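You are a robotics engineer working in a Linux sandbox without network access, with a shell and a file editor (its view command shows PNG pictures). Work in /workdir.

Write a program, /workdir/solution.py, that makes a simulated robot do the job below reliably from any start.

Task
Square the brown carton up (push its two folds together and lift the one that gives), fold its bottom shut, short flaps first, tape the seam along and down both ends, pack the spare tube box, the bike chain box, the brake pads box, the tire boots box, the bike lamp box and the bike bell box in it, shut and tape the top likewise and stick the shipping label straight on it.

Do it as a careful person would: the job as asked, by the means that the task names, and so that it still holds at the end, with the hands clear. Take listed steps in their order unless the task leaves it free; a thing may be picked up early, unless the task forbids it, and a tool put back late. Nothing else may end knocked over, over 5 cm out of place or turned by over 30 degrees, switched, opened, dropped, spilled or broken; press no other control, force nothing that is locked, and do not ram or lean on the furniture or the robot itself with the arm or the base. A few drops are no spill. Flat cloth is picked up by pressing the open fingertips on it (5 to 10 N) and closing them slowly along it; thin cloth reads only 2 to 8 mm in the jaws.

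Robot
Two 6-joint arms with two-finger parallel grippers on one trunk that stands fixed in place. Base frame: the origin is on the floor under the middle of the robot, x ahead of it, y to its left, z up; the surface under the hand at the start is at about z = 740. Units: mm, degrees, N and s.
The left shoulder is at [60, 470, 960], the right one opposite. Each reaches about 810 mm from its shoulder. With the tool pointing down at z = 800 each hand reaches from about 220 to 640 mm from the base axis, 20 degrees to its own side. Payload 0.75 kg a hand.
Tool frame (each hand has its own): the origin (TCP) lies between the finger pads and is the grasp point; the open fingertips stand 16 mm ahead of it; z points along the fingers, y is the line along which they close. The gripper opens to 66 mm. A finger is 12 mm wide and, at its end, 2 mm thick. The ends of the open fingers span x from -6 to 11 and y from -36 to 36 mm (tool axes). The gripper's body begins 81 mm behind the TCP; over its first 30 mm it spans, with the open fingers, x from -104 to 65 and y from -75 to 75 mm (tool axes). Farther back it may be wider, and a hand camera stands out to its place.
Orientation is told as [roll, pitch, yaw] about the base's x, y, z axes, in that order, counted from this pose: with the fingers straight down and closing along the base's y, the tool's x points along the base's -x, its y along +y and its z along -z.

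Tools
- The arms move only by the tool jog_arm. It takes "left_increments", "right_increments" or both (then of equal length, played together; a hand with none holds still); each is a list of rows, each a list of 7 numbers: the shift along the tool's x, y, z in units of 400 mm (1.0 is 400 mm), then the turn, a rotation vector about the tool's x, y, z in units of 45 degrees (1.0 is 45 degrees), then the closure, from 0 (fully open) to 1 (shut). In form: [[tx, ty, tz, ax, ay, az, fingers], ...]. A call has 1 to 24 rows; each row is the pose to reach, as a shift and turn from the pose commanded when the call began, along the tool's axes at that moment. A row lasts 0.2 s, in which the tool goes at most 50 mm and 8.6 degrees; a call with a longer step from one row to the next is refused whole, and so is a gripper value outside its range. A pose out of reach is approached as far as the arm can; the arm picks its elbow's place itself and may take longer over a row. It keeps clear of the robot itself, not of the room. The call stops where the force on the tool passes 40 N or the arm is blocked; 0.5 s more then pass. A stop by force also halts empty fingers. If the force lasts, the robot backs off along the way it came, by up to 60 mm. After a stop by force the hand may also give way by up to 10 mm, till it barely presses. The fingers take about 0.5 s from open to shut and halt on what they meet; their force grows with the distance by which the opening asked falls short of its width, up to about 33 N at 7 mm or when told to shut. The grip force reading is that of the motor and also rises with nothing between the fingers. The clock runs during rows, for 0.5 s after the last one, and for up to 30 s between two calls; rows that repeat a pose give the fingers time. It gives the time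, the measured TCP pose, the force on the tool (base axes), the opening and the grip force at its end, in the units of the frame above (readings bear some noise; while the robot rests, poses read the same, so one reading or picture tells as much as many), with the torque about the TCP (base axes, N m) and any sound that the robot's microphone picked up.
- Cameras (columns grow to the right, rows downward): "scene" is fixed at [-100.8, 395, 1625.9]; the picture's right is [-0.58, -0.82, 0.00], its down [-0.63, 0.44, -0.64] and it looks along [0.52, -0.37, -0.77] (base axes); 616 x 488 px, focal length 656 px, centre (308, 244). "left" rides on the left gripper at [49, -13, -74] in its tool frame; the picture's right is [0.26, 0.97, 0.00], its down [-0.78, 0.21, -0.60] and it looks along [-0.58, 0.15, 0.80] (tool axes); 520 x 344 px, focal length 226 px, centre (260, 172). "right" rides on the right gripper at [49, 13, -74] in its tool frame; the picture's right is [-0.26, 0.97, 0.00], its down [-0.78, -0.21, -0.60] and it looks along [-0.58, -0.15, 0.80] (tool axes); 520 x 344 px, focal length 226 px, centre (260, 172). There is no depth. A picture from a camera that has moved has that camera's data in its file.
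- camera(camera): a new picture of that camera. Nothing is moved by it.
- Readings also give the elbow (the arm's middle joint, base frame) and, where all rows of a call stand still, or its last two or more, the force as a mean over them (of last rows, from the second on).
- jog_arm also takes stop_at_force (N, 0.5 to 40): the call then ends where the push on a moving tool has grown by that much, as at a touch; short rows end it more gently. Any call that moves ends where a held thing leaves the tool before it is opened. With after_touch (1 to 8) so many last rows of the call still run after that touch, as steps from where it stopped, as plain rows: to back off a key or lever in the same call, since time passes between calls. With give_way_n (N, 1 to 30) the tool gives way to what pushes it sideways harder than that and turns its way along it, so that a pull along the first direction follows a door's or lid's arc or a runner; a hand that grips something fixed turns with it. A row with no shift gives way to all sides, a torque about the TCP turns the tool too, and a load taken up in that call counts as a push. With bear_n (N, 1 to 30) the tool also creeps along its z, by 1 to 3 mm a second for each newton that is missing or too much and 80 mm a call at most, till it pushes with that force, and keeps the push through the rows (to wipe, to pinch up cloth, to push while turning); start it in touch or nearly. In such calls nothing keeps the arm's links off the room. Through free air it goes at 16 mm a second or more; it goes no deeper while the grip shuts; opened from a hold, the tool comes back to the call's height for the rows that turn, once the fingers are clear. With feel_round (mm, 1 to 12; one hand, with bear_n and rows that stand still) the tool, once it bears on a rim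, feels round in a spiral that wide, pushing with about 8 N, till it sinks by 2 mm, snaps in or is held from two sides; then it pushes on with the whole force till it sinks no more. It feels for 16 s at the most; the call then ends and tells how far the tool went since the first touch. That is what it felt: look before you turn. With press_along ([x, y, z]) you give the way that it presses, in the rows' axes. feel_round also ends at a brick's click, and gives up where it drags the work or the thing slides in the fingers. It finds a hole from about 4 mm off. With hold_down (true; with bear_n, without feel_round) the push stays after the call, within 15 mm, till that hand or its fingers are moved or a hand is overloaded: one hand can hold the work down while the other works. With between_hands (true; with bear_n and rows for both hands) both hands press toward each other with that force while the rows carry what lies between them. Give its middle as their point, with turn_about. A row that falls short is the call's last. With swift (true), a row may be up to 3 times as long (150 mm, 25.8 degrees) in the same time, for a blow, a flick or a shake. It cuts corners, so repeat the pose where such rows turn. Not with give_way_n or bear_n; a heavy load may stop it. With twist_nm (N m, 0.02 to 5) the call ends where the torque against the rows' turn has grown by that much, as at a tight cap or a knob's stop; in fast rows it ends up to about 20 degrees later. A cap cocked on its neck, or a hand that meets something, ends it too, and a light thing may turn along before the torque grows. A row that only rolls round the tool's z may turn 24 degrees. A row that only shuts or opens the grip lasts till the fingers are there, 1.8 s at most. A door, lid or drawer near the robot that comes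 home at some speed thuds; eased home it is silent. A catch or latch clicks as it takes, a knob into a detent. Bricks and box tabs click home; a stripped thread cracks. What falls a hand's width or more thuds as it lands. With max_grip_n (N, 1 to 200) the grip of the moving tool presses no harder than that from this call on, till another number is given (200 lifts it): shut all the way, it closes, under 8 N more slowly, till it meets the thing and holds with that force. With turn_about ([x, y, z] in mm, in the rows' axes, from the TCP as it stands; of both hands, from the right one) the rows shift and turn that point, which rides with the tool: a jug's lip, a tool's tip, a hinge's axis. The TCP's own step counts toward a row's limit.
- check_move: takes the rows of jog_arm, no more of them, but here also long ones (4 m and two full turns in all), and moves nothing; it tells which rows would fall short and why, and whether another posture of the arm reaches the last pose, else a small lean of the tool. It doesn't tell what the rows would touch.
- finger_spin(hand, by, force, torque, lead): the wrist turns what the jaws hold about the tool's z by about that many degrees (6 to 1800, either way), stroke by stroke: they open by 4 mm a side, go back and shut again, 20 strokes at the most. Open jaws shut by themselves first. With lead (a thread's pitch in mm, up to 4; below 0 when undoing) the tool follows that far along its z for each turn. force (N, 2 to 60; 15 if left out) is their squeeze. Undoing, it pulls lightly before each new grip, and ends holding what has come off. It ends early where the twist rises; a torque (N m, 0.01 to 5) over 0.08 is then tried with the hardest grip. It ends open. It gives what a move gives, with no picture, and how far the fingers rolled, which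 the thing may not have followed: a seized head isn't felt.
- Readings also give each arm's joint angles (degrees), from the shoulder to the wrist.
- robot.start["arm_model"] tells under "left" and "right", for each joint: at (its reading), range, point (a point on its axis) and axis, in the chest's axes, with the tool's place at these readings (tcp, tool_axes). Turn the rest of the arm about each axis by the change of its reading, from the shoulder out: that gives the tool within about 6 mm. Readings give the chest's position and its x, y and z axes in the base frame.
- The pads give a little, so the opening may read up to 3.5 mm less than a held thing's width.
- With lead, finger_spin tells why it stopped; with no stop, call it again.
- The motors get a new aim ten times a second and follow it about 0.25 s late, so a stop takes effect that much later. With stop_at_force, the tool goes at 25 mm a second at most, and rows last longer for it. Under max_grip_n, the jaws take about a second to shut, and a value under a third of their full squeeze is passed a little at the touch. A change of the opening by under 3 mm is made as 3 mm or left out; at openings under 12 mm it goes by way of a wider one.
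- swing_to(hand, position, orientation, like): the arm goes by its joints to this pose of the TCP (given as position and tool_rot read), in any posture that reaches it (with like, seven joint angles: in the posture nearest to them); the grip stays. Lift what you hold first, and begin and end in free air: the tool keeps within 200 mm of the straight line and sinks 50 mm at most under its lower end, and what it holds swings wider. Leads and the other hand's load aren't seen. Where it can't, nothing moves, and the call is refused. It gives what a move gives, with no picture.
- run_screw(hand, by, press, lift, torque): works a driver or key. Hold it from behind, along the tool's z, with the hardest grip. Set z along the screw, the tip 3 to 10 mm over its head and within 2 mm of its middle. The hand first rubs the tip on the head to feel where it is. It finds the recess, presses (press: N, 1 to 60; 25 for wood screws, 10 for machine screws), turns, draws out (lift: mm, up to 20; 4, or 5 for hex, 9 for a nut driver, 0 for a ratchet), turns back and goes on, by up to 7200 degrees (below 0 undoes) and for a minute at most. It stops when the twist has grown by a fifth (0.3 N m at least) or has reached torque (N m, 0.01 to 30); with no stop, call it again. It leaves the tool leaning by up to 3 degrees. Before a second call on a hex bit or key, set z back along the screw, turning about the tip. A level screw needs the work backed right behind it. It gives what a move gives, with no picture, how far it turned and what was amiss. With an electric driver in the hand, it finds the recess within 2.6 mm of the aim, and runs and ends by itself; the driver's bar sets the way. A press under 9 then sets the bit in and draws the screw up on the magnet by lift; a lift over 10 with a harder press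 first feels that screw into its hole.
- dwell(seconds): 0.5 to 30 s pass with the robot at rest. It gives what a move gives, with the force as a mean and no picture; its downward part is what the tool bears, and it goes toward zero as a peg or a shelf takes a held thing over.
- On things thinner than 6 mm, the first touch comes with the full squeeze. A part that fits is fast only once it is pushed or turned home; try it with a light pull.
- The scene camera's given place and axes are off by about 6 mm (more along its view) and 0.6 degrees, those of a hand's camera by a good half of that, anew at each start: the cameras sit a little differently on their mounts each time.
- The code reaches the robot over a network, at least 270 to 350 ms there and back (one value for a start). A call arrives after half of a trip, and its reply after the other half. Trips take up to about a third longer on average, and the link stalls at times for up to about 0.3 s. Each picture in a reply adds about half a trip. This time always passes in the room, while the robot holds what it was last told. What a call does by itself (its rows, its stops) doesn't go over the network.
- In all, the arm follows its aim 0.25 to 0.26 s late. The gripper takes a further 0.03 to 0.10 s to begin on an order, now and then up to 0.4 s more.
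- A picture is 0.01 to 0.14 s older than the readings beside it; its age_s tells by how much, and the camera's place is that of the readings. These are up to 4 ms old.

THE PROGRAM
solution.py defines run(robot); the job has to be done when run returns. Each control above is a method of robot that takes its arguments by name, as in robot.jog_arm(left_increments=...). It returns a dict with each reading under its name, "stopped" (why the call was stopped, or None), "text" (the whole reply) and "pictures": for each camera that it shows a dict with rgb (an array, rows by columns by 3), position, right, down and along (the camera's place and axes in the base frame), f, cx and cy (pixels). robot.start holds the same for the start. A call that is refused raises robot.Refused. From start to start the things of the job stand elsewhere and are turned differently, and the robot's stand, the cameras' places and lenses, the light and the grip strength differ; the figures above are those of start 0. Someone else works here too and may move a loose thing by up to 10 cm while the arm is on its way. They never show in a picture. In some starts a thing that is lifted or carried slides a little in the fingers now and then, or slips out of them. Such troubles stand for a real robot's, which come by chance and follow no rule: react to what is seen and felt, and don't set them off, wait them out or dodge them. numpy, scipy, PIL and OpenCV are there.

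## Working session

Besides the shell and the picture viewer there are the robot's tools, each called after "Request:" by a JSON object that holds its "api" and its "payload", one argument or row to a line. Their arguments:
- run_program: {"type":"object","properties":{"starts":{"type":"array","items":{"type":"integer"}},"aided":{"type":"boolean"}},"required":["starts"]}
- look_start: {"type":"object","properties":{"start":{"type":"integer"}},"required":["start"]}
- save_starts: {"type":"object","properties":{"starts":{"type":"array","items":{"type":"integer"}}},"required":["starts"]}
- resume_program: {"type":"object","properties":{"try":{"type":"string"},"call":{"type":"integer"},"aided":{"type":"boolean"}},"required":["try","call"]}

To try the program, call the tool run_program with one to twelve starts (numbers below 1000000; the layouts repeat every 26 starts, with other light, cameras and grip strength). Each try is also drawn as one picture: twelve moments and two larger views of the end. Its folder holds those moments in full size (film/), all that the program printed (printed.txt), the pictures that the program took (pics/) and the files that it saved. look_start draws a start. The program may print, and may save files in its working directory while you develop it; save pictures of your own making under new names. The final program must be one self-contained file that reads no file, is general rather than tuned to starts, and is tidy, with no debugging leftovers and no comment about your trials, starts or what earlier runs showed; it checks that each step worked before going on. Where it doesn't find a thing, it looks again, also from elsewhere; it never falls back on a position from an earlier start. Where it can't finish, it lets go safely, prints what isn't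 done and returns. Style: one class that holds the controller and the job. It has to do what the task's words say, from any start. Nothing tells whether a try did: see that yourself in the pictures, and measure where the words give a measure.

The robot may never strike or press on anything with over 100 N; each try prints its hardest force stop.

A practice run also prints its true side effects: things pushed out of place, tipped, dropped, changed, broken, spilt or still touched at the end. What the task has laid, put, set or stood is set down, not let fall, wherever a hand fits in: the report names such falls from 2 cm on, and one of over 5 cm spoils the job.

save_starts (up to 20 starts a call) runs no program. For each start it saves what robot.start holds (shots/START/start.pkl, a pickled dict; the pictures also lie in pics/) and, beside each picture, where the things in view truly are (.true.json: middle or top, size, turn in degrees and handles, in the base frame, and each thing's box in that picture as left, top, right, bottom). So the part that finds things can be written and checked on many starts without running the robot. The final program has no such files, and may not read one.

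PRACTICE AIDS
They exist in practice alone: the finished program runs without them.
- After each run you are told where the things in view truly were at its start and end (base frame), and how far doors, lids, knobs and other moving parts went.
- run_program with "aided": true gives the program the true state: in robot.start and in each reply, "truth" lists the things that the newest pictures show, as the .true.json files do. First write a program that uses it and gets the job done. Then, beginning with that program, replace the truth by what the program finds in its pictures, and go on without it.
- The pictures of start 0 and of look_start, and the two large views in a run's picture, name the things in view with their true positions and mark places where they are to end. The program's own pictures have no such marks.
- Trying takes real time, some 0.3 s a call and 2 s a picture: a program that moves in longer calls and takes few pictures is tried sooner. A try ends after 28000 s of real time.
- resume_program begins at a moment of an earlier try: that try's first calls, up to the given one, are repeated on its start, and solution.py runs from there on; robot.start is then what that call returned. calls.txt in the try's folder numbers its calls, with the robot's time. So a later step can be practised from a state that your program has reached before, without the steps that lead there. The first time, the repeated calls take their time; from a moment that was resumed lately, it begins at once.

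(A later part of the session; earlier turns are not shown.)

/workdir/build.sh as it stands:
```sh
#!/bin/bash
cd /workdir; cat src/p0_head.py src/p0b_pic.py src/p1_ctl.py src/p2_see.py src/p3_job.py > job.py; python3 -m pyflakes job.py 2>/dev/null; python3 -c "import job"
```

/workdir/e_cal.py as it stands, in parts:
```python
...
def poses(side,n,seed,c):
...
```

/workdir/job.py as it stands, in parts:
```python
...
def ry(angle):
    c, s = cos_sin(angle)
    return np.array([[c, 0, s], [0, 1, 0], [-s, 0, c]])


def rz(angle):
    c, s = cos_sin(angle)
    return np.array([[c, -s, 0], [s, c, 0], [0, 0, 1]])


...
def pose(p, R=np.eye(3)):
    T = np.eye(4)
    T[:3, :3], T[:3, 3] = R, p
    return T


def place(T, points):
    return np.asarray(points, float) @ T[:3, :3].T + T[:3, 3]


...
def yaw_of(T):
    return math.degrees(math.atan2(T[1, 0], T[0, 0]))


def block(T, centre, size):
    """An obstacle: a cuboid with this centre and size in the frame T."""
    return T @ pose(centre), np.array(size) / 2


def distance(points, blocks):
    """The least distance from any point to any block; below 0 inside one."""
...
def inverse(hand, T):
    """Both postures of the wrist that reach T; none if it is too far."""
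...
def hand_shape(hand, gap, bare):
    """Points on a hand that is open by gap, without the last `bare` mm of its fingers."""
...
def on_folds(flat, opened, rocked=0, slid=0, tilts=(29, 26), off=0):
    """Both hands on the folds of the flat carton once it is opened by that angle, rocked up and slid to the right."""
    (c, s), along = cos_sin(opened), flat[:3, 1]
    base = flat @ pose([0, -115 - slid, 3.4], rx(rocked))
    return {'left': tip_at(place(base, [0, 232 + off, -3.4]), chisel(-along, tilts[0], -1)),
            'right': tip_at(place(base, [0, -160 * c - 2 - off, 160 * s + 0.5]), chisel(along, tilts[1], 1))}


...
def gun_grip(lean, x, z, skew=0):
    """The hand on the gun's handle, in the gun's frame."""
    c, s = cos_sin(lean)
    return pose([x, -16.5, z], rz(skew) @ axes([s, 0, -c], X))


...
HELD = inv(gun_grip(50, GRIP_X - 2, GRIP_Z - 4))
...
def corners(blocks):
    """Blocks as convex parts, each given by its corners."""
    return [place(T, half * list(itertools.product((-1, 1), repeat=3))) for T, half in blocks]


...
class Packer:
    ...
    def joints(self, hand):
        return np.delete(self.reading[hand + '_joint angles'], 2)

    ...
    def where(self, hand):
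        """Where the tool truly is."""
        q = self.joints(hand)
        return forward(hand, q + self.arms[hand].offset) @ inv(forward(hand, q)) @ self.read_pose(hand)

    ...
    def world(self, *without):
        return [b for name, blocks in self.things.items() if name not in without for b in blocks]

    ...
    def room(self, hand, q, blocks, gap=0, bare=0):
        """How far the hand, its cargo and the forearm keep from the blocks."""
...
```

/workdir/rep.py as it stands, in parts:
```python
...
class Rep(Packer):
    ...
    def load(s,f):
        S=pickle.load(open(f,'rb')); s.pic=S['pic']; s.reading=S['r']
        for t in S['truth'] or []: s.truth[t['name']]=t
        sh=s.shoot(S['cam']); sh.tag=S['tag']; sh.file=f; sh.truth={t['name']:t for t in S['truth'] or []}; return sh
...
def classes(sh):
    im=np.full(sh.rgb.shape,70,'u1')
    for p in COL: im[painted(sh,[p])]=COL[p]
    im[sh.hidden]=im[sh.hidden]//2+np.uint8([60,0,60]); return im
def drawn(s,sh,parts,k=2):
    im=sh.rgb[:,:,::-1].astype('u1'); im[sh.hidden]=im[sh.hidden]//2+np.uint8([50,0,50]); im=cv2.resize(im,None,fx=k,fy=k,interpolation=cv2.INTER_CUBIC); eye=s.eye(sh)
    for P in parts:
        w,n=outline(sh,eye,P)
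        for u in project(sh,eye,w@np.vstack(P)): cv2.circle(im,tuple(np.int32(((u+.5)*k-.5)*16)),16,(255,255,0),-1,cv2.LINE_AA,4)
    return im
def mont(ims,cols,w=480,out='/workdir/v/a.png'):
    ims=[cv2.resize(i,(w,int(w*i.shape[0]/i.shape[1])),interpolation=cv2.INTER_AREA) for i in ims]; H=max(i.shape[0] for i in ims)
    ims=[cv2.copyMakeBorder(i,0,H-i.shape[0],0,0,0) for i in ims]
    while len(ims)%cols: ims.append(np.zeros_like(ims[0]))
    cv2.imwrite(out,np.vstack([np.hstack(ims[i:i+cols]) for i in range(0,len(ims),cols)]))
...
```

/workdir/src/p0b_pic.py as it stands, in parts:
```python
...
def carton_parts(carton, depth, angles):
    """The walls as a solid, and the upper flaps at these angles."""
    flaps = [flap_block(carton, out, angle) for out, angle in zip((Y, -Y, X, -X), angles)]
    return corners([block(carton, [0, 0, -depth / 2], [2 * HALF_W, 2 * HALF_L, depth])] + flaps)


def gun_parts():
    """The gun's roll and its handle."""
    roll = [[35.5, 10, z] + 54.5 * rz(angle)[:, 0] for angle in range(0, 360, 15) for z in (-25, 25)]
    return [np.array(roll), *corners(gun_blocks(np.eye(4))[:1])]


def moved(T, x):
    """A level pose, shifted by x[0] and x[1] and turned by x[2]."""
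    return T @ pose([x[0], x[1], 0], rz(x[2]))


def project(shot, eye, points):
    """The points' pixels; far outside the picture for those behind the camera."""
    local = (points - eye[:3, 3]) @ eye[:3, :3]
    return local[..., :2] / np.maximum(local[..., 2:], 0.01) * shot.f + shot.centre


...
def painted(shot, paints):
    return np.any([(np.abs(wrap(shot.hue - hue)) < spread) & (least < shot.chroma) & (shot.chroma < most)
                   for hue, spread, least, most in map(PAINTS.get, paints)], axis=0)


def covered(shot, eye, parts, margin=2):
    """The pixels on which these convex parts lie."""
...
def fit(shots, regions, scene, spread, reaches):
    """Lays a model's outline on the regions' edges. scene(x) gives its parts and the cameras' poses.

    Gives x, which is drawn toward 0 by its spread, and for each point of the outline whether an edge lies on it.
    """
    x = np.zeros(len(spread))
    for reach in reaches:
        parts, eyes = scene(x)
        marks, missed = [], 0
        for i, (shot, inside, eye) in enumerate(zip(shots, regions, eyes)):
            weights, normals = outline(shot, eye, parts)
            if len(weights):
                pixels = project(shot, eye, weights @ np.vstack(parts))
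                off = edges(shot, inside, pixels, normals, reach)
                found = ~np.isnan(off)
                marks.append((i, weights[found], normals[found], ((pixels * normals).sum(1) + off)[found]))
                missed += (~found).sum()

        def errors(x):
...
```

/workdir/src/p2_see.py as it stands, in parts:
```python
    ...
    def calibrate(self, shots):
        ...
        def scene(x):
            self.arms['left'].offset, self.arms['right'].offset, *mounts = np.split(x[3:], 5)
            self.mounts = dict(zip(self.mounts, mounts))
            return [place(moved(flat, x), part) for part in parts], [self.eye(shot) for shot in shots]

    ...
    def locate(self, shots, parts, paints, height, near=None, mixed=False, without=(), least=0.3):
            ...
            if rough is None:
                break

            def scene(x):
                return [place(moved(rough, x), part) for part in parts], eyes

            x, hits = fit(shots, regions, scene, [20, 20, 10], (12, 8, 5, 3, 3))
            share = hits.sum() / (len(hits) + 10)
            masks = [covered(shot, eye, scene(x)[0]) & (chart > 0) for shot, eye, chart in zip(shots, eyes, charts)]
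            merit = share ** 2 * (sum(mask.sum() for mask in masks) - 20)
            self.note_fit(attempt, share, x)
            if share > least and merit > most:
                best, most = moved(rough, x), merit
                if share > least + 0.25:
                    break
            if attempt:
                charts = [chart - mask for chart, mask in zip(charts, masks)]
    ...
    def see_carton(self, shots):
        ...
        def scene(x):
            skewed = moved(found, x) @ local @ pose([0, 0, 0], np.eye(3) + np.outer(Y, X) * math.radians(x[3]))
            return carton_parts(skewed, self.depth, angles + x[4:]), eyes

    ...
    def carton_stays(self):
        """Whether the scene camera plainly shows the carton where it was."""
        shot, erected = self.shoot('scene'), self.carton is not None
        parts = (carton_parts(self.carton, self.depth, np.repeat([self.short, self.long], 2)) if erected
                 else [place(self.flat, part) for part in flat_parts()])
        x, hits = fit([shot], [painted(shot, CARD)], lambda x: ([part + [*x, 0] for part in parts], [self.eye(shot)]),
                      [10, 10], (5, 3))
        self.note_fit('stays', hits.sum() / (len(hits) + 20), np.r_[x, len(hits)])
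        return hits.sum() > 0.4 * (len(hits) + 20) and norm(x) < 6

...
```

View /workdir/v/a.png

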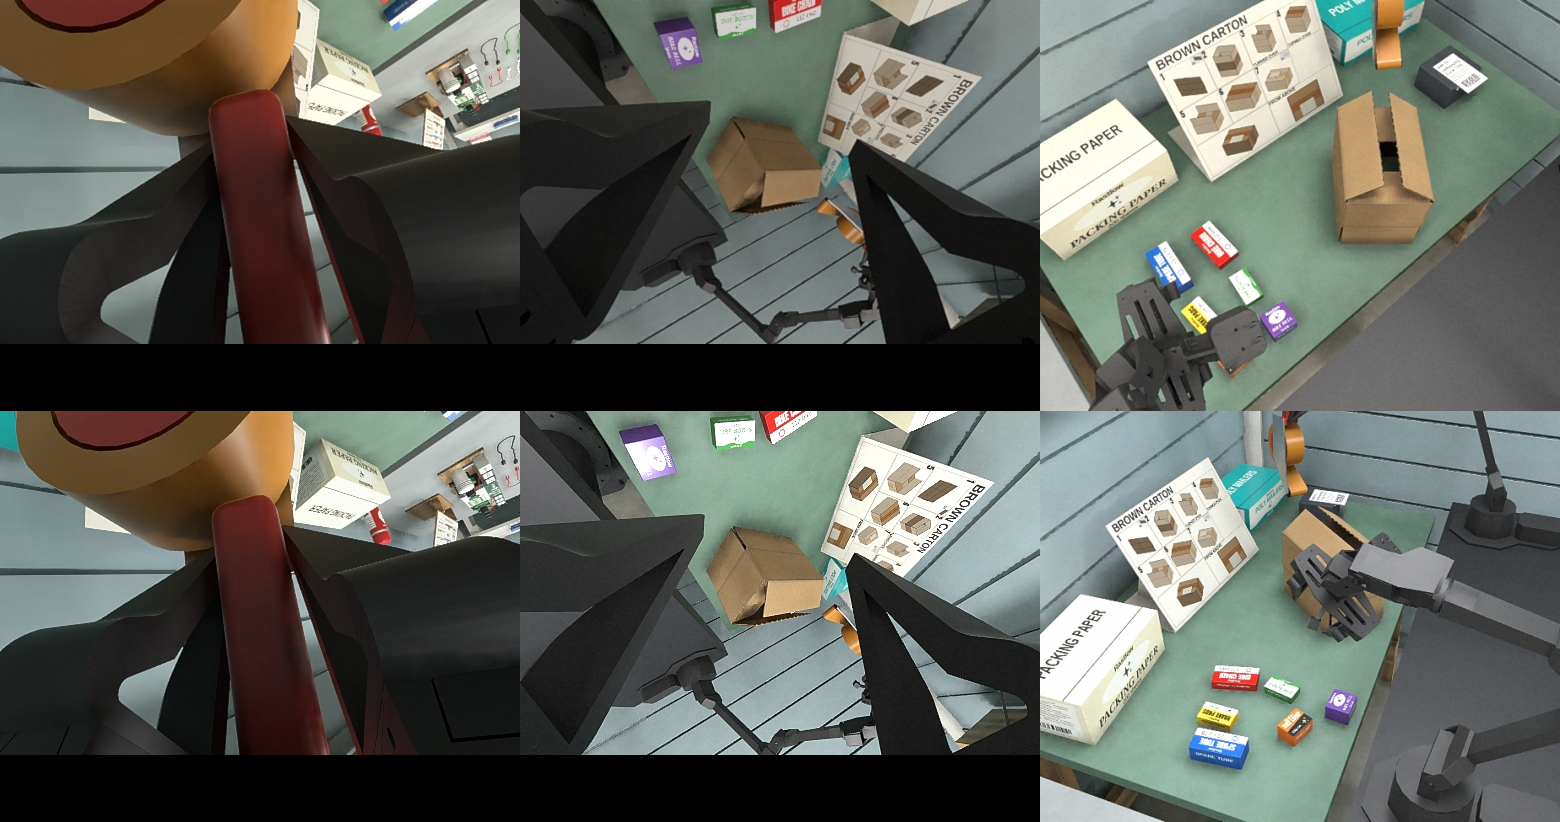

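```bash
cd /workdir && python3 - <<'E'
p='src/p0b_pic.py'; s=open(p).read()
s=s.replace("scene(x) gives its parts and the cameras' poses.","For each shot, scene(x) gives the camera's pose and the parts.")
s=s.replace('''        parts, eyes = scene(x)
        marks, missed = [], 0
        for i, (shot, inside, eye) in enumerate(zip(shots, regions, eyes)):''','''        marks, missed = [], 0
        for i, (shot, inside, (eye, parts)) in enumerate(zip(shots, regions, scene(x))):''')
s=s.replace('''            parts, eyes = scene(x)
            points = np.vstack(parts)
            return np.concatenate([[]] + [(project(shots[i], eyes[i], weights @ points) * normals).sum(1) - at
                                          for i, weights, normals, at in marks])''','''            eyes, parts = zip(*scene(x))
            return np.concatenate([[]] + [(project(shots[i], eyes[i], weights @ np.vstack(parts[i])) * normals).sum(1) - at
                                          for i, weights, normals, at in marks])''')
open(p,'w').write(s)
p='src/p2_see.py'; s=open(p).read()
s=s.replace('''            return [place(moved(flat, x), part) for part in parts], [self.eye(shot) for shot in shots]''','''            placed = [place(moved(flat, x), part) for part in parts]
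            return [(self.eye(shot), placed) for shot in shots]''')
s=s.replace('''                return [place(moved(rough, x), part) for part in parts], eyes
''','''                return [(eye, [place(moved(rough, x), part) for part in parts]) for eye in eyes]
''').replace("masks = [covered(shot, eye, scene(x)[0]) & (chart > 0) for shot, eye, chart in zip(shots, eyes, charts)]","masks = [covered(shot, *view) & (chart > 0) for shot, view, chart in zip(shots, scene(x), charts)]")
s=s.replace("            return carton_parts(skewed, self.depth, angles + x[4:]), eyes","            return [(eye, carton_parts(skewed, self.depth, angles + x[4:])) for eye in eyes]")
s=s.replace("lambda x: ([part + [*x, 0] for part in parts], [self.eye(shot)]),","lambda x: [(self.eye(shot), [part + [*x, 0] for part in parts])],")
open(p,'w').write(s)
p='rep.py'; s=open(p).read()
s+='''
def reload(f):
    """a Rep with the state at that shot, and the shot"""
    S=pickle.load(open(f,'rb')); s=Rep(); s.__dict__.update(S['state']); sh=s.load(f); return s,sh
def files(run,tag='',cam=''):
    return [f for f in sorted(glob.glob(f'/workdir/runs/{run}*/shot_*{cam}.pkl')) if tag in pickle.load(open(f,'rb'))['tag']]
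'''
open(p,'w').write(s)
E
./build.sh; cat > t19.py <<'E'
from rep import *
ims=[]
def parts():
    roll,_=gun_parts()
    hub=np.array([[35.5,10,25]+HUB*rz(a)[:,0] for a in range(0,360,10)])
    roll=np.array([[35.5, 10, z] + 54.5 * rz(a)[:, 0] for a in range(0, 360, 10) for z in (-25, 25)])
    handle=np.array([[x,-16.5+y*w,z*h] for x in(-75,-24) for y in(1,-1) for z in(1,-1) for w,h in((11,12),(10,15),(7,16))])
    return roll,hub,handle
HUB=37
for f in files(sys.argv[1],'gun','right'):
    s,sh=reload(f)
    if s.held is None: continue
    W=s.where('right'); eye=s.eye(sh); g=sh.truth.get('red tape gun'); P=parts()
    red=painted(sh,['red']); reg=[painted(sh,['orange','card','red','yellow']),red,red]
    def G(x): return W@HELD@pose([-42,0,-8])@pose(x[:3],ry(x[3]))@pose([42,0,8])
    scene=lambda x:[(eye,[place(G(x),p) for p in Q]) for Q in ([P[0],P[2]],[P[1]],[P[2]])]
    sh.hidden[:]=False
    x,h=fit([sh]*3,reg,scene,[8,1,8,10],(40,30,20,12,8,5,4))
    T=G(x); print(f[14:],x,'%.2f'%h.mean(),len(h),'truth',T[:3,:3].T@(place(s.frame,g['centre'])-T[:3,3]),'%.1f'%(g['tilt']-np.degrees(np.arccos(T[2,2]))))
    ims+=[drawn(s,sh,[v[1] for v in scene(x)]),classes(sh)]
mont(ims,2,700)
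E
python3 t19.py 072
```

```text
072_start21/shot_0295_right.pkl [-1.3  0.3 -1.1 -6.2] 0.48 283 truth [-0.9  0.7  0.4] 0.4
072_start5/shot_0264_right.pkl [-0.5 -0.5 -4.   0.8] 0.46 263 truth [-1.7 -1.9  4.8] 0.3
```

View /workdir/v/a.png

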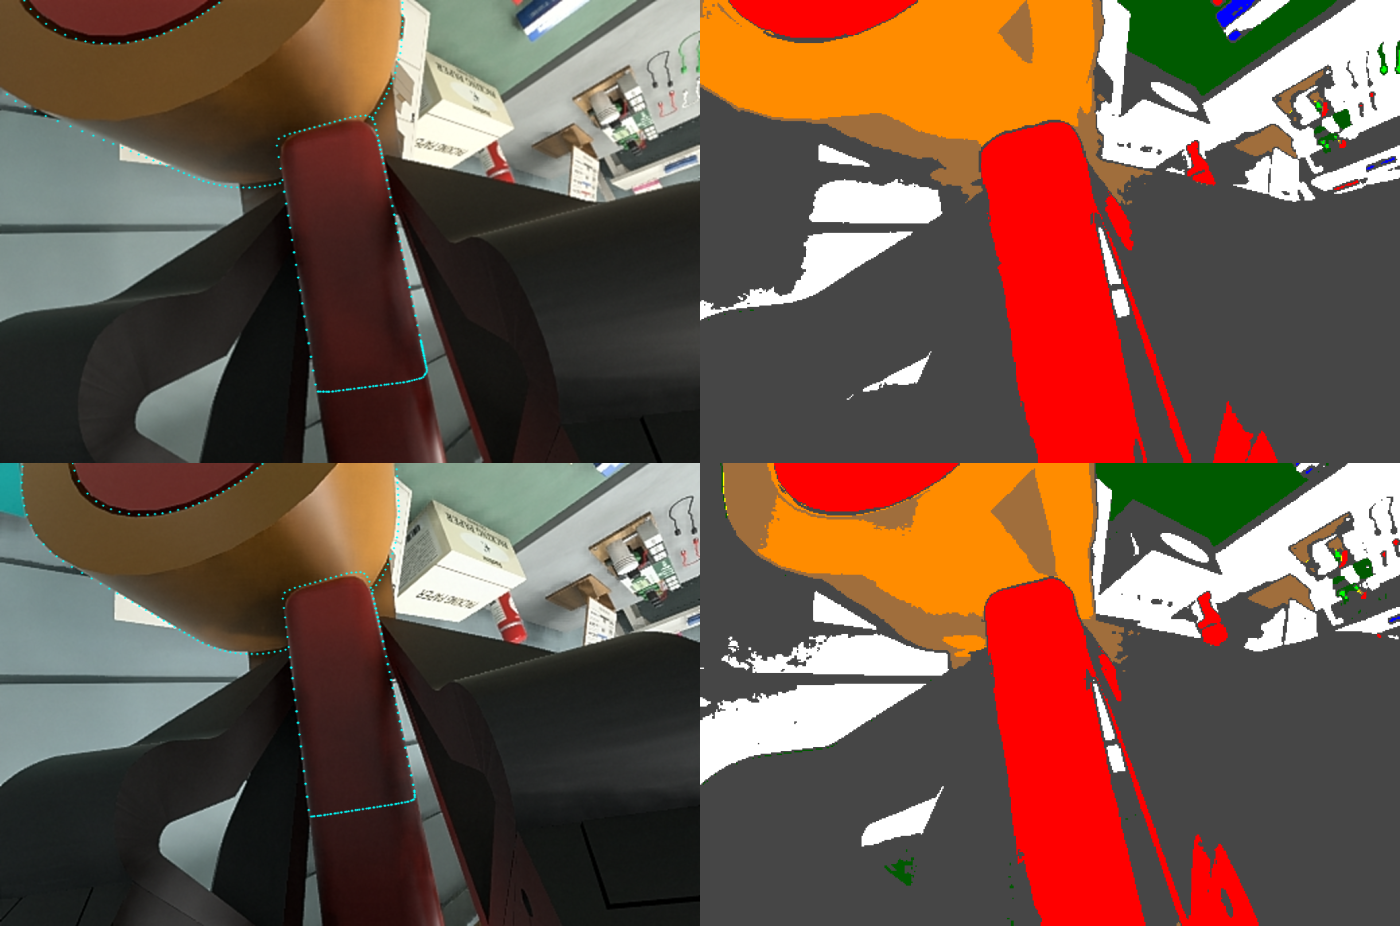

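```bash
cd /workdir && cat > t20.py <<'E'
from rep import *
s,sh=reload(files('072_start8','take_gun','right')[0])
print(s.label[:3,3],yaw_of(s.label),s.gun[:3,3],yaw_of(s.gun))
for skew in (0,-3,-6,-10,-14,6):
    for q in inverse('right', s.gun @ gun_grip(40, GRIP_X, GRIP_Z, skew)):
        print(skew,q.astype(int),sorted((round(s.room('right',q,B,56,0)),n) for n,B in s.things.items() if n!='gun')[:4])
s,sh=reload(files('072_start8','failed')[0]); print(sh.truth.get('label feeder'))
print([(round(s.room('right',s.joints('right')+s.arms['right'].offset,B,56,0)),n) for n,B in s.things.items() if n in('feeder','label')])
ims=[drawn(s,sh,[corners(s.things['feeder'])])[60:400,800:]]
for f in files('072_start8','','right')[7:10]:
    sh=s.load(f); ims.append(drawn(s,sh,[corners(s.things['feeder'])]))
F=files('072_start7'); s,_=reload(F[-1]); L=corners([block(pose([732,-474,815],rz(3)),[0,0,0],[*LABEL,.4])])
for f in F[-12:-1]:
    sh=s.load(f)
    if sh.camera!='left': ims.append(drawn(s,sh,[L]))
mont(ims,4,400)
E
python3 t20.py; grep 'see_label' runs/072_start7/log.txt | head -4
```

```text
[ 380.9 -470.8  815. ] 5.681678273818047 [ 480.  -314.5  769. ] 3.7870752094986755
0 [  26   26  134 -141   23  -18] [(-1, 'feeder'), (12, 'table'), (20, 'label'), (38, 'walls')]
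0 [ 26  26 134  38 -23 161] [(-1, 'feeder'), (12, 'table'), (20, 'label'), (38, 'walls')]
-3 [  28   26  134 -134   24  -21] [(3, 'feeder'), (12, 'table'), (23, 'label'), (34, 'walls')]
-3 [ 28  26 134  45 -24 158] [(3, 'feeder'), (12, 'table'), (23, 'label'), (34, 'walls')]
-6 [  29   26  133 -127   25  -24] [(7, 'feeder'), (12, 'table'), (27, 'label'), (30, 'walls')]
-6 [ 29  26 133  52 -25 155] [(7, 'feeder'), (12, 'table'), (27, 'label'), (30, 'walls')]
-10 [  30   27  132 -119   26  -28] [(12, 'feeder'), (12, 'table'), (26, 'walls'), (32, 'label')]
-10 [ 30  27 132  60 -26 151] [(12, 'feeder'), (12, 'table'), (26, 'walls'), (32, 'label')]
-14 [  31   27  131 -111   27  -31] [(12, 'table'), (17, 'feeder'), (21, 'walls'), (36, 'label')]
-14 [ 31  27 131  68 -27 148] [(12, 'table'), (17, 'feeder'), (21, 'walls'), (36, 'label')]
6 [  24   26  135 -155   22  -11] [(-9, 'feeder'), (11, 'label'), (12, 'table'), (43, 'walls')]
6 [ 24  26 135  24 -22 168] [(-9, 'feeder'), (11, 'label'), (12, 'table'), (43, 'walls')]
{'name': 'label feeder', 'centre': [403.0, -472.0, 777.0], 'size': [120.0, 118.0, 75.0], 'yaw': -85.0, 'tilt': 0, 'foot_top_z': [740.0, 815.0]}
[(-1, 'feeder'), (20, 'label')]
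   fit locate<see_label 1 0.17 [-50.9  25.2  14.9]
   fit locate<see_label 2 0.12 [-15.9 -12.4  -0.1]
   fit locate<see_label 3 0.09 [-12.6  21.4  -1.4]
   fit locate<see_label 1 0.14 [ -2.5 -17.4  12.2]
```

View /workdir/v/a.png

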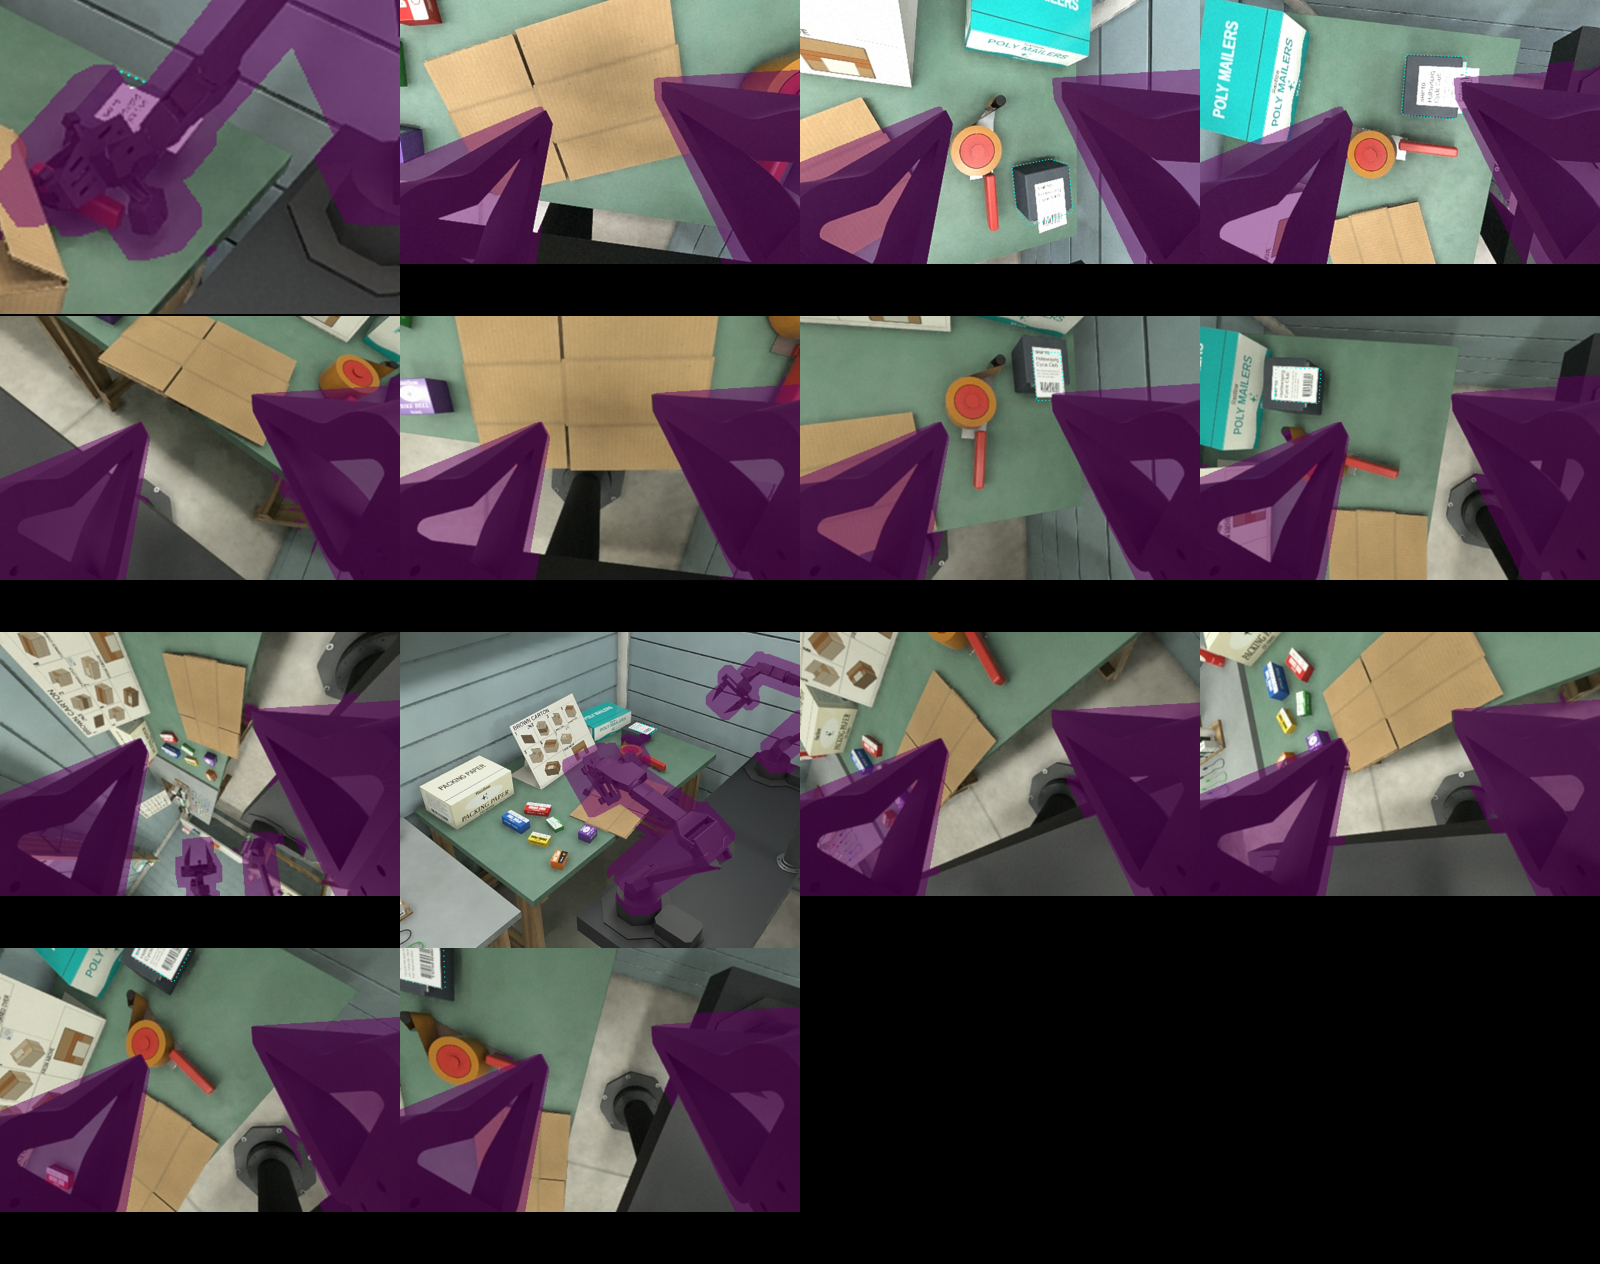

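```bash
cd /workdir && cat > t20.py <<'E'
from rep import *
F=files('072_start7'); s,_=reload(F[-1]); L=corners([block(pose([732,-474,815],rz(3)),[0,0,0],[*LABEL,.4])])
print([(int(T[1,3]),int(T[0,3]-h[0])) for T,h in s.things['back'][::2]])
ims=[]
for f in F[-10:-8]+F[-6:-5]:
    sh=s.load(f); im=classes(sh); im[covered(sh,s.eye(sh),corners(s.things['back']+s.things['drop']))]//=2; ims.append(im)
    print(np.percentile(sh.rgb[covered(sh,s.eye(sh),L,0)],[30,50,90],axis=0).ravel(),np.median(sh.rgb[painted(sh,['table'])],axis=0))
mont(ims,3,400)
E
python3 t20.py
```

```text
[(-702, 945), (-602, 859), (-502, 714), (-402, 890), (-302, 894), (-202, 840), (-102, 835), (-2, 825), (97, 815), (197, 858), (297, 875), (397, 874), (497, 865), (597, 888), (697, 945)]
[190.  193.  184.  219.  222.5 214.  237.  240.  232. ] [103. 129. 107.]
[211. 215. 205. 233. 236. 226. 247. 251. 242.] [101. 128. 106.]
[189.  193.  188.5 220.5 225.  220.  233.  238.  236. ] [109. 138. 118.]
```

View /workdir/v/a.png

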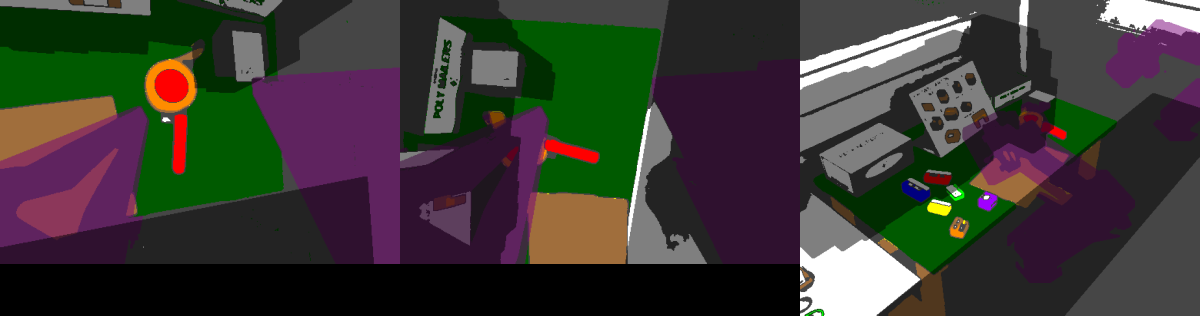

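```bash
cd /workdir && cat > t20.py <<'E'
from rep import *
F=files('072_start21','carton_stays'); s,_=reload(F[1])
blocks = s.world('table', 'flat', 'drop', 'back', 'wall')
for flat in (s.flat,pose([400,20,740]),pose([405,35,740])):
  print(flat[:2,3],yaw_of(flat))
  for _, *shape in ((0, 2, 0, 0, (29, 26), 8), *SQUARING[:7:2]):
    print(shape[0],[(hand,min((round(distance(place(flat@T, hand_shape(hand, 0, 0)),B)),n) for n,B in s.things.items() if n not in('table', 'flat', 'drop', 'back', 'wall'))) for hand, T in on_folds(np.eye(4), *shape).items()])
E
python3 t20.py; for s in 5 8; do grep -A1 -E '^  carton|span' runs/072_start$s/log.txt | grep -v '^--' | cut -c1-170 | head -9; done
```

```text
[403.3  22.8] -3.208458382720554
2 [('left', (26, 'tire boots box')), ('right', (5, 'gun'))]
45 [('left', (26, 'tire boots box')), ('right', (109, 'gun'))]
75 [('left', (19, 'tire boots box')), ('right', (127, 'gun'))]
92 [('left', (24, 'tire boots box')), ('right', (115, 'gun'))]
100 [('left', (58, 'bike chain box')), ('right', (102, 'gun'))]
[400.  20.] 0.0
2 [('left', (26, 'tire boots box')), ('right', (-2, 'gun'))]
45 [('left', (26, 'tire boots box')), ('right', (103, 'gun'))]
75 [('left', (20, 'tire boots box')), ('right', (126, 'gun'))]
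92 [('left', (26, 'tire boots box')), ('right', (115, 'gun'))]
100 [('left', (62, 'bike bell box')), ('right', (102, 'gun'))]
[405.  35.] 0.0
2 [('left', (21, 'tire boots box')), ('right', (0, 'gun'))]
45 [('left', (25, 'tire boots box')), ('right', (109, 'gun'))]
75 [('left', (16, 'tire boots box')), ('right', (126, 'gun'))]
92 [('left', (11, 'tire boots box')), ('right', (115, 'gun'))]
100 [('left', (53, 'tire boots box')), ('right', (102, 'gun'))]
  carton [403.6  18.9 740. ] from expected [ 3.6 -1.1] 0.4
  true brown carton off [0.1 0.6] -0.1 z 742.0 tilt 0
  carton [403.6  19.2 740. ] from expected [-0.   0.3] -0.1
  true brown carton off [0.1 0.3] -0.0 z 742.0 tilt 0
   fit square_up span -0.67 [-1.  -0.4 -2.  -4.4 -1.4 -3.5 -4.  10.4 10.8 15.7 31. ]
#138 move l[405 42 849]e[1 2 -1]F[-1 -1 3] r[406 -148 901]e[1 1 0]F[-7 -2 2]
  carton [ 348.  -119.7  823. ] from expected [ -5.6 -68.6] 0.0
  true kbf=0 ktf=0 kw=96 fbf=0 ftf=0 lbf=0 ltf=0 lw=84 rbf=0 rtf=0 rw=84 off [-1.2 -0.3 -0.9  0.3] 3.3 | seen skew -6.1 [ 5.6  1.  -0.8 16.2]
  carton [401.7 -33.8 921. ] from expected [1.7 2.2] -0.2
  carton [404.   35.2 740. ] from expected [ 4.  -0.8] 4.1
  true brown carton off [0.1 0.9] 0.8 z 742.0 tilt 0
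  carton [403.   36.9 740. ] from expected [3.  0.9] 3.5
  true brown carton off [0.1 0.3] 0.4 z 742.0 tilt 0
  carton [402.9  35.3 740. ] from expected [ 2.9 -0.7] 2.4
  true brown carton off [-0.8  0.8] 0.5 z 742.0 tilt 0
   fit square_up span -3.22 [-2.7  0.2  0.3 -2.4  1.6 -1.7 -1.5 -0.4 -0.2 -1.2 11.8]
#163 move l[401 58 849]e[-1 1 -1]F[0 -1 3] r[411 -131 903]e[1 1 1]F[-8 -2 4]
  carton [353.6 -33.7 823. ] from expected [-1.8  3. ] -0.2
```

```bash
cd /workdir && for s in 5 8; do sed -n '/== square/,/SAVED square/p' runs/072_start$s/log.txt | grep -E '^#[0-9]+ (square_up|move)|heard' | cut -c1-130 | sed 's/square_up/sq/'; echo; done
```

```text
#115 sq l[404 144 760]e[1 0 0]F[2 0 3] r[404 -265 769]e[-2 1 -1]F[2 0 4]
#116 sq l[402 144 740]e[-1 0 0]F[-6 5 6] r[405 -265 750]e[-1 1 0]F[2 0 4]
#117 sq l[404 137 740]e[1 1 0]F[-7 5 6] r[405 -257 750]e[0 1 0]F[-6 -3 4]
#118 sq l[404 136 740]e[1 0 0]F[-4 11 6] r[407 -257 750]e[1 1 0]F[-5 -10 2]
#119 sq l[404 136 740]e[1 0 0]F[-4 11 4] r[405 -256 757]e[0 1 0]F[0 -8 -7]
#120 sq l[404 136 740]e[1 0 0]F[-4 19 6] r[407 -256 750]e[1 1 0]F[-3 -16 4]
#121 sq l[404 136 740]e[1 0 0]F[-4 17 6] r[405 -256 758]e[0 1 0]F[1 -12 -6]
#122 sq l[404 136 740]e[1 0 0]F[-3 21 6] r[407 -256 749]e[2 2 0]F[-6 -20 6]
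#123 sq l[404 136 740]e[1 0 0]F[-3 20 5] r[405 -256 757]e[-1 1 -1]F[0 -18 -7]
#124 sq l[404 136 740]e[1 0 0]F[-4 19 4] r[406 -252 783]e[1 1 0]F[-3 -19 -5]
#125 move l[405 135 740]e[2 -1 0]F[-6 12 4] r[405 -243 811]e[0 0 -1]F[-1 -7 -5]
#126 move l[405 136 740]e[2 -1 0]F[-5 10 2] r[405 -210 858]e[0 1 1]F[0 -5 -3]
#127 move l[405 121 741]e[2 0 1]F[-6 7 2] r[404 -192 883]e[-1 1 1]F[1 -1 -4]
#128 move l[405 95 741]e[2 -1 1]F[-6 6 2] r[404 -178 900]e[-1 2 2]F[8 1 -1]
#129 move l[402 63 742]e[-1 -3 2]F[-5 5 3] r[403 -179 906]e[-2 3 3]F[2 0 2]
#130 move l[404 56 741]e[0 0 1]F[-5 7 4] r[403 -170 904]e[-2 2 1]F[-1 -2 6]
#131 move l[400 53 770]e[-3 -2 -2]F[7 -5 -10] r[404 -182 904]e[-1 4 1]F[5 1 3]
#132 move l[402 54 811]e[-2 -2 0]F[6 -4 -7] r[404 -186 905]e[-1 4 3]F[1 -1 6] thud
#133 move l[411 52 834]e[7 6 -4]F[1 5 -6] r[409 -184 905]e[3 -3 2]F[-7 -6 5]
#134 move l[409 39 859]e[5 6 -5]F[2 4 -7] r[409 -178 901]e[4 -4 -1]F[-7 -7 2]
#135 move l[412 27 879]e[8 8 -4]F[0 7 -7] r[411 -170 900]e[6 -8 -2]F[-8 -12 0]
#136 move l[420 19 895]e[16 16 -7]F[0 9 -7] r[415 -166 897]e[10 -15 -4]F[-8 -14 1]
#138 move l[405 42 849]e[1 2 -1]F[-1 -1 3] r[406 -148 901]e[1 1 0]F[-7 -2 2]
#139 move l[402 61 792]e[-2 0 0]F[0 -1 3] r[407 -147 902]e[2 1 0]F[-6 -2 1]
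#140 move l[403 66 756]e[0 0 -1]F[-4 4 5] r[407 -149 902]e[2 2 -1]F[8 3 -3]
#141 move l[403 65 741]e[-1 -1 1]F[-6 6 7] r[405 -167 906]e[0 1 2]F[9 4 -3]
#142 move l[403 65 741]e[0 -1 0]F[-6 5 6] r[405 -205 908]e[0 4 9]F[5 3 4]
#143 sq l[402 95 838]e[-1 -1 -2]F[7 -4 -7] r[405 -234 939]e[0 1 1]F[0 1 -6]

#140 sq l[397 159 760]e[-1 -1 0]F[1 0 4] r[415 -249 769]e[0 0 0]F[2 0 3]
#141 sq l[395 161 741]e[-2 0 1]F[-7 5 9] r[413 -250 749]e[-2 0 0]F[-1 -1 3]
#142 sq l[400 156 741]e[2 4 1]F[-7 7 6] r[415 -241 750]e[1 0 0]F[-6 -3 4]
#143 sq l[400 153 741]e[2 1 1]F[-3 12 6] r[415 -238 750]e[1 3 0]F[-2 -7 2]
#144 sq l[400 153 741]e[2 1 1]F[-4 11 6] r[414 -238 758]e[0 3 0]F[3 -7 -7]
#145 sq l[401 152 741]e[3 0 1]F[1 14 5] r[415 -238 751]e[0 3 2]F[-3 -15 5]
#146 sq l[401 152 741]e[3 0 1]F[-5 17 4] r[414 -238 758]e[0 3 0]F[2 -12 -8]
#147 sq l[402 152 741]e[3 0 1]F[-1 19 4] r[415 -238 751]e[1 3 1]F[-3 -19 4]
#148 sq l[402 152 741]e[3 0 1]F[-1 18 5] r[414 -238 759]e[0 3 1]F[4 -15 -8]
#149 sq l[402 152 741]e[3 0 1]F[-1 19 6] r[414 -233 784]e[-1 4 1]F[0 -16 -4]
#150 move l[401 150 741]e[2 -2 2]F[-3 9 3] r[413 -226 811]e[-1 1 -1]F[1 -7 -5]
#151 move l[400 151 741]e[2 -1 1]F[-4 7 3] r[412 -194 857]e[-1 1 0]F[2 -5 -3]
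#152 move l[402 140 741]e[3 3 1]F[-7 9 4] r[410 -175 881]e[-2 1 -1]F[0 -2 -5]
#153 move l[403 115 741]e[3 3 1]F[-5 7 3] r[409 -162 898]e[-2 1 -1]F[9 2 -3]
#154 move l[399 81 742]e[-2 -1 2]F[-5 7 3] r[409 -163 907]e[-2 3 3]F[1 0 3]
#155 move l[402 75 742]e[1 2 2]F[-6 7 4] r[410 -156 905]e[-1 0 1]F[-4 -4 5]
#156 move l[399 70 770]e[-3 -1 -2]F[7 -3 -9] r[410 -167 904]e[-1 3 1]F[3 0 1]
#157 move l[398 71 809]e[-4 -1 -3]F[7 -5 -8] r[411 -171 903]e[-1 2 1]F[2 0 4]
#158 move l[400 62 836]e[-1 0 -2]F[2 1 -7] r[412 -164 904]e[1 2 1]F[-6 -4 3]
#159 move l[402 49 861]e[-1 0 -2]F[1 1 -6] r[412 -156 904]e[1 1 1]F[-6 -4 4]
#160 move l[402 35 881]e[-1 0 -2]F[2 0 -6] r[410 -144 904]e[0 2 1]F[-8 -5 4]
#161 move l[408 27 894]e[4 7 -8]F[1 6 -9] r[415 -139 904]e[5 -5 2]F[-7 -10 6]
#163 move l[401 58 849]e[-1 1 -1]F[0 -1 3] r[411 -131 903]e[1 1 1]F[-8 -2 4]
#164 move l[400 78 791]e[-1 1 -1]F[1 0 3] r[411 -130 903]e[1 2 1]F[-3 -3 1]
#165 move l[401 83 755]e[0 1 -2]F[-4 5 5] r[411 -132 904]e[1 3 1]F[8 4 -2]
#166 move l[401 82 741]e[0 0 1]F[-8 7 8] r[410 -152 903]e[-1 0 -1]F[7 4 -5]
#167 move l[401 82 742]e[0 0 1]F[-7 8 9] r[412 -193 898]e[0 0 0]F[9 2 -6]
#168 sq l[398 113 839]e[-1 1 -1]F[6 -5 -6] r[414 -217 940]e[0 1 2]F[6 2 -5]
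```

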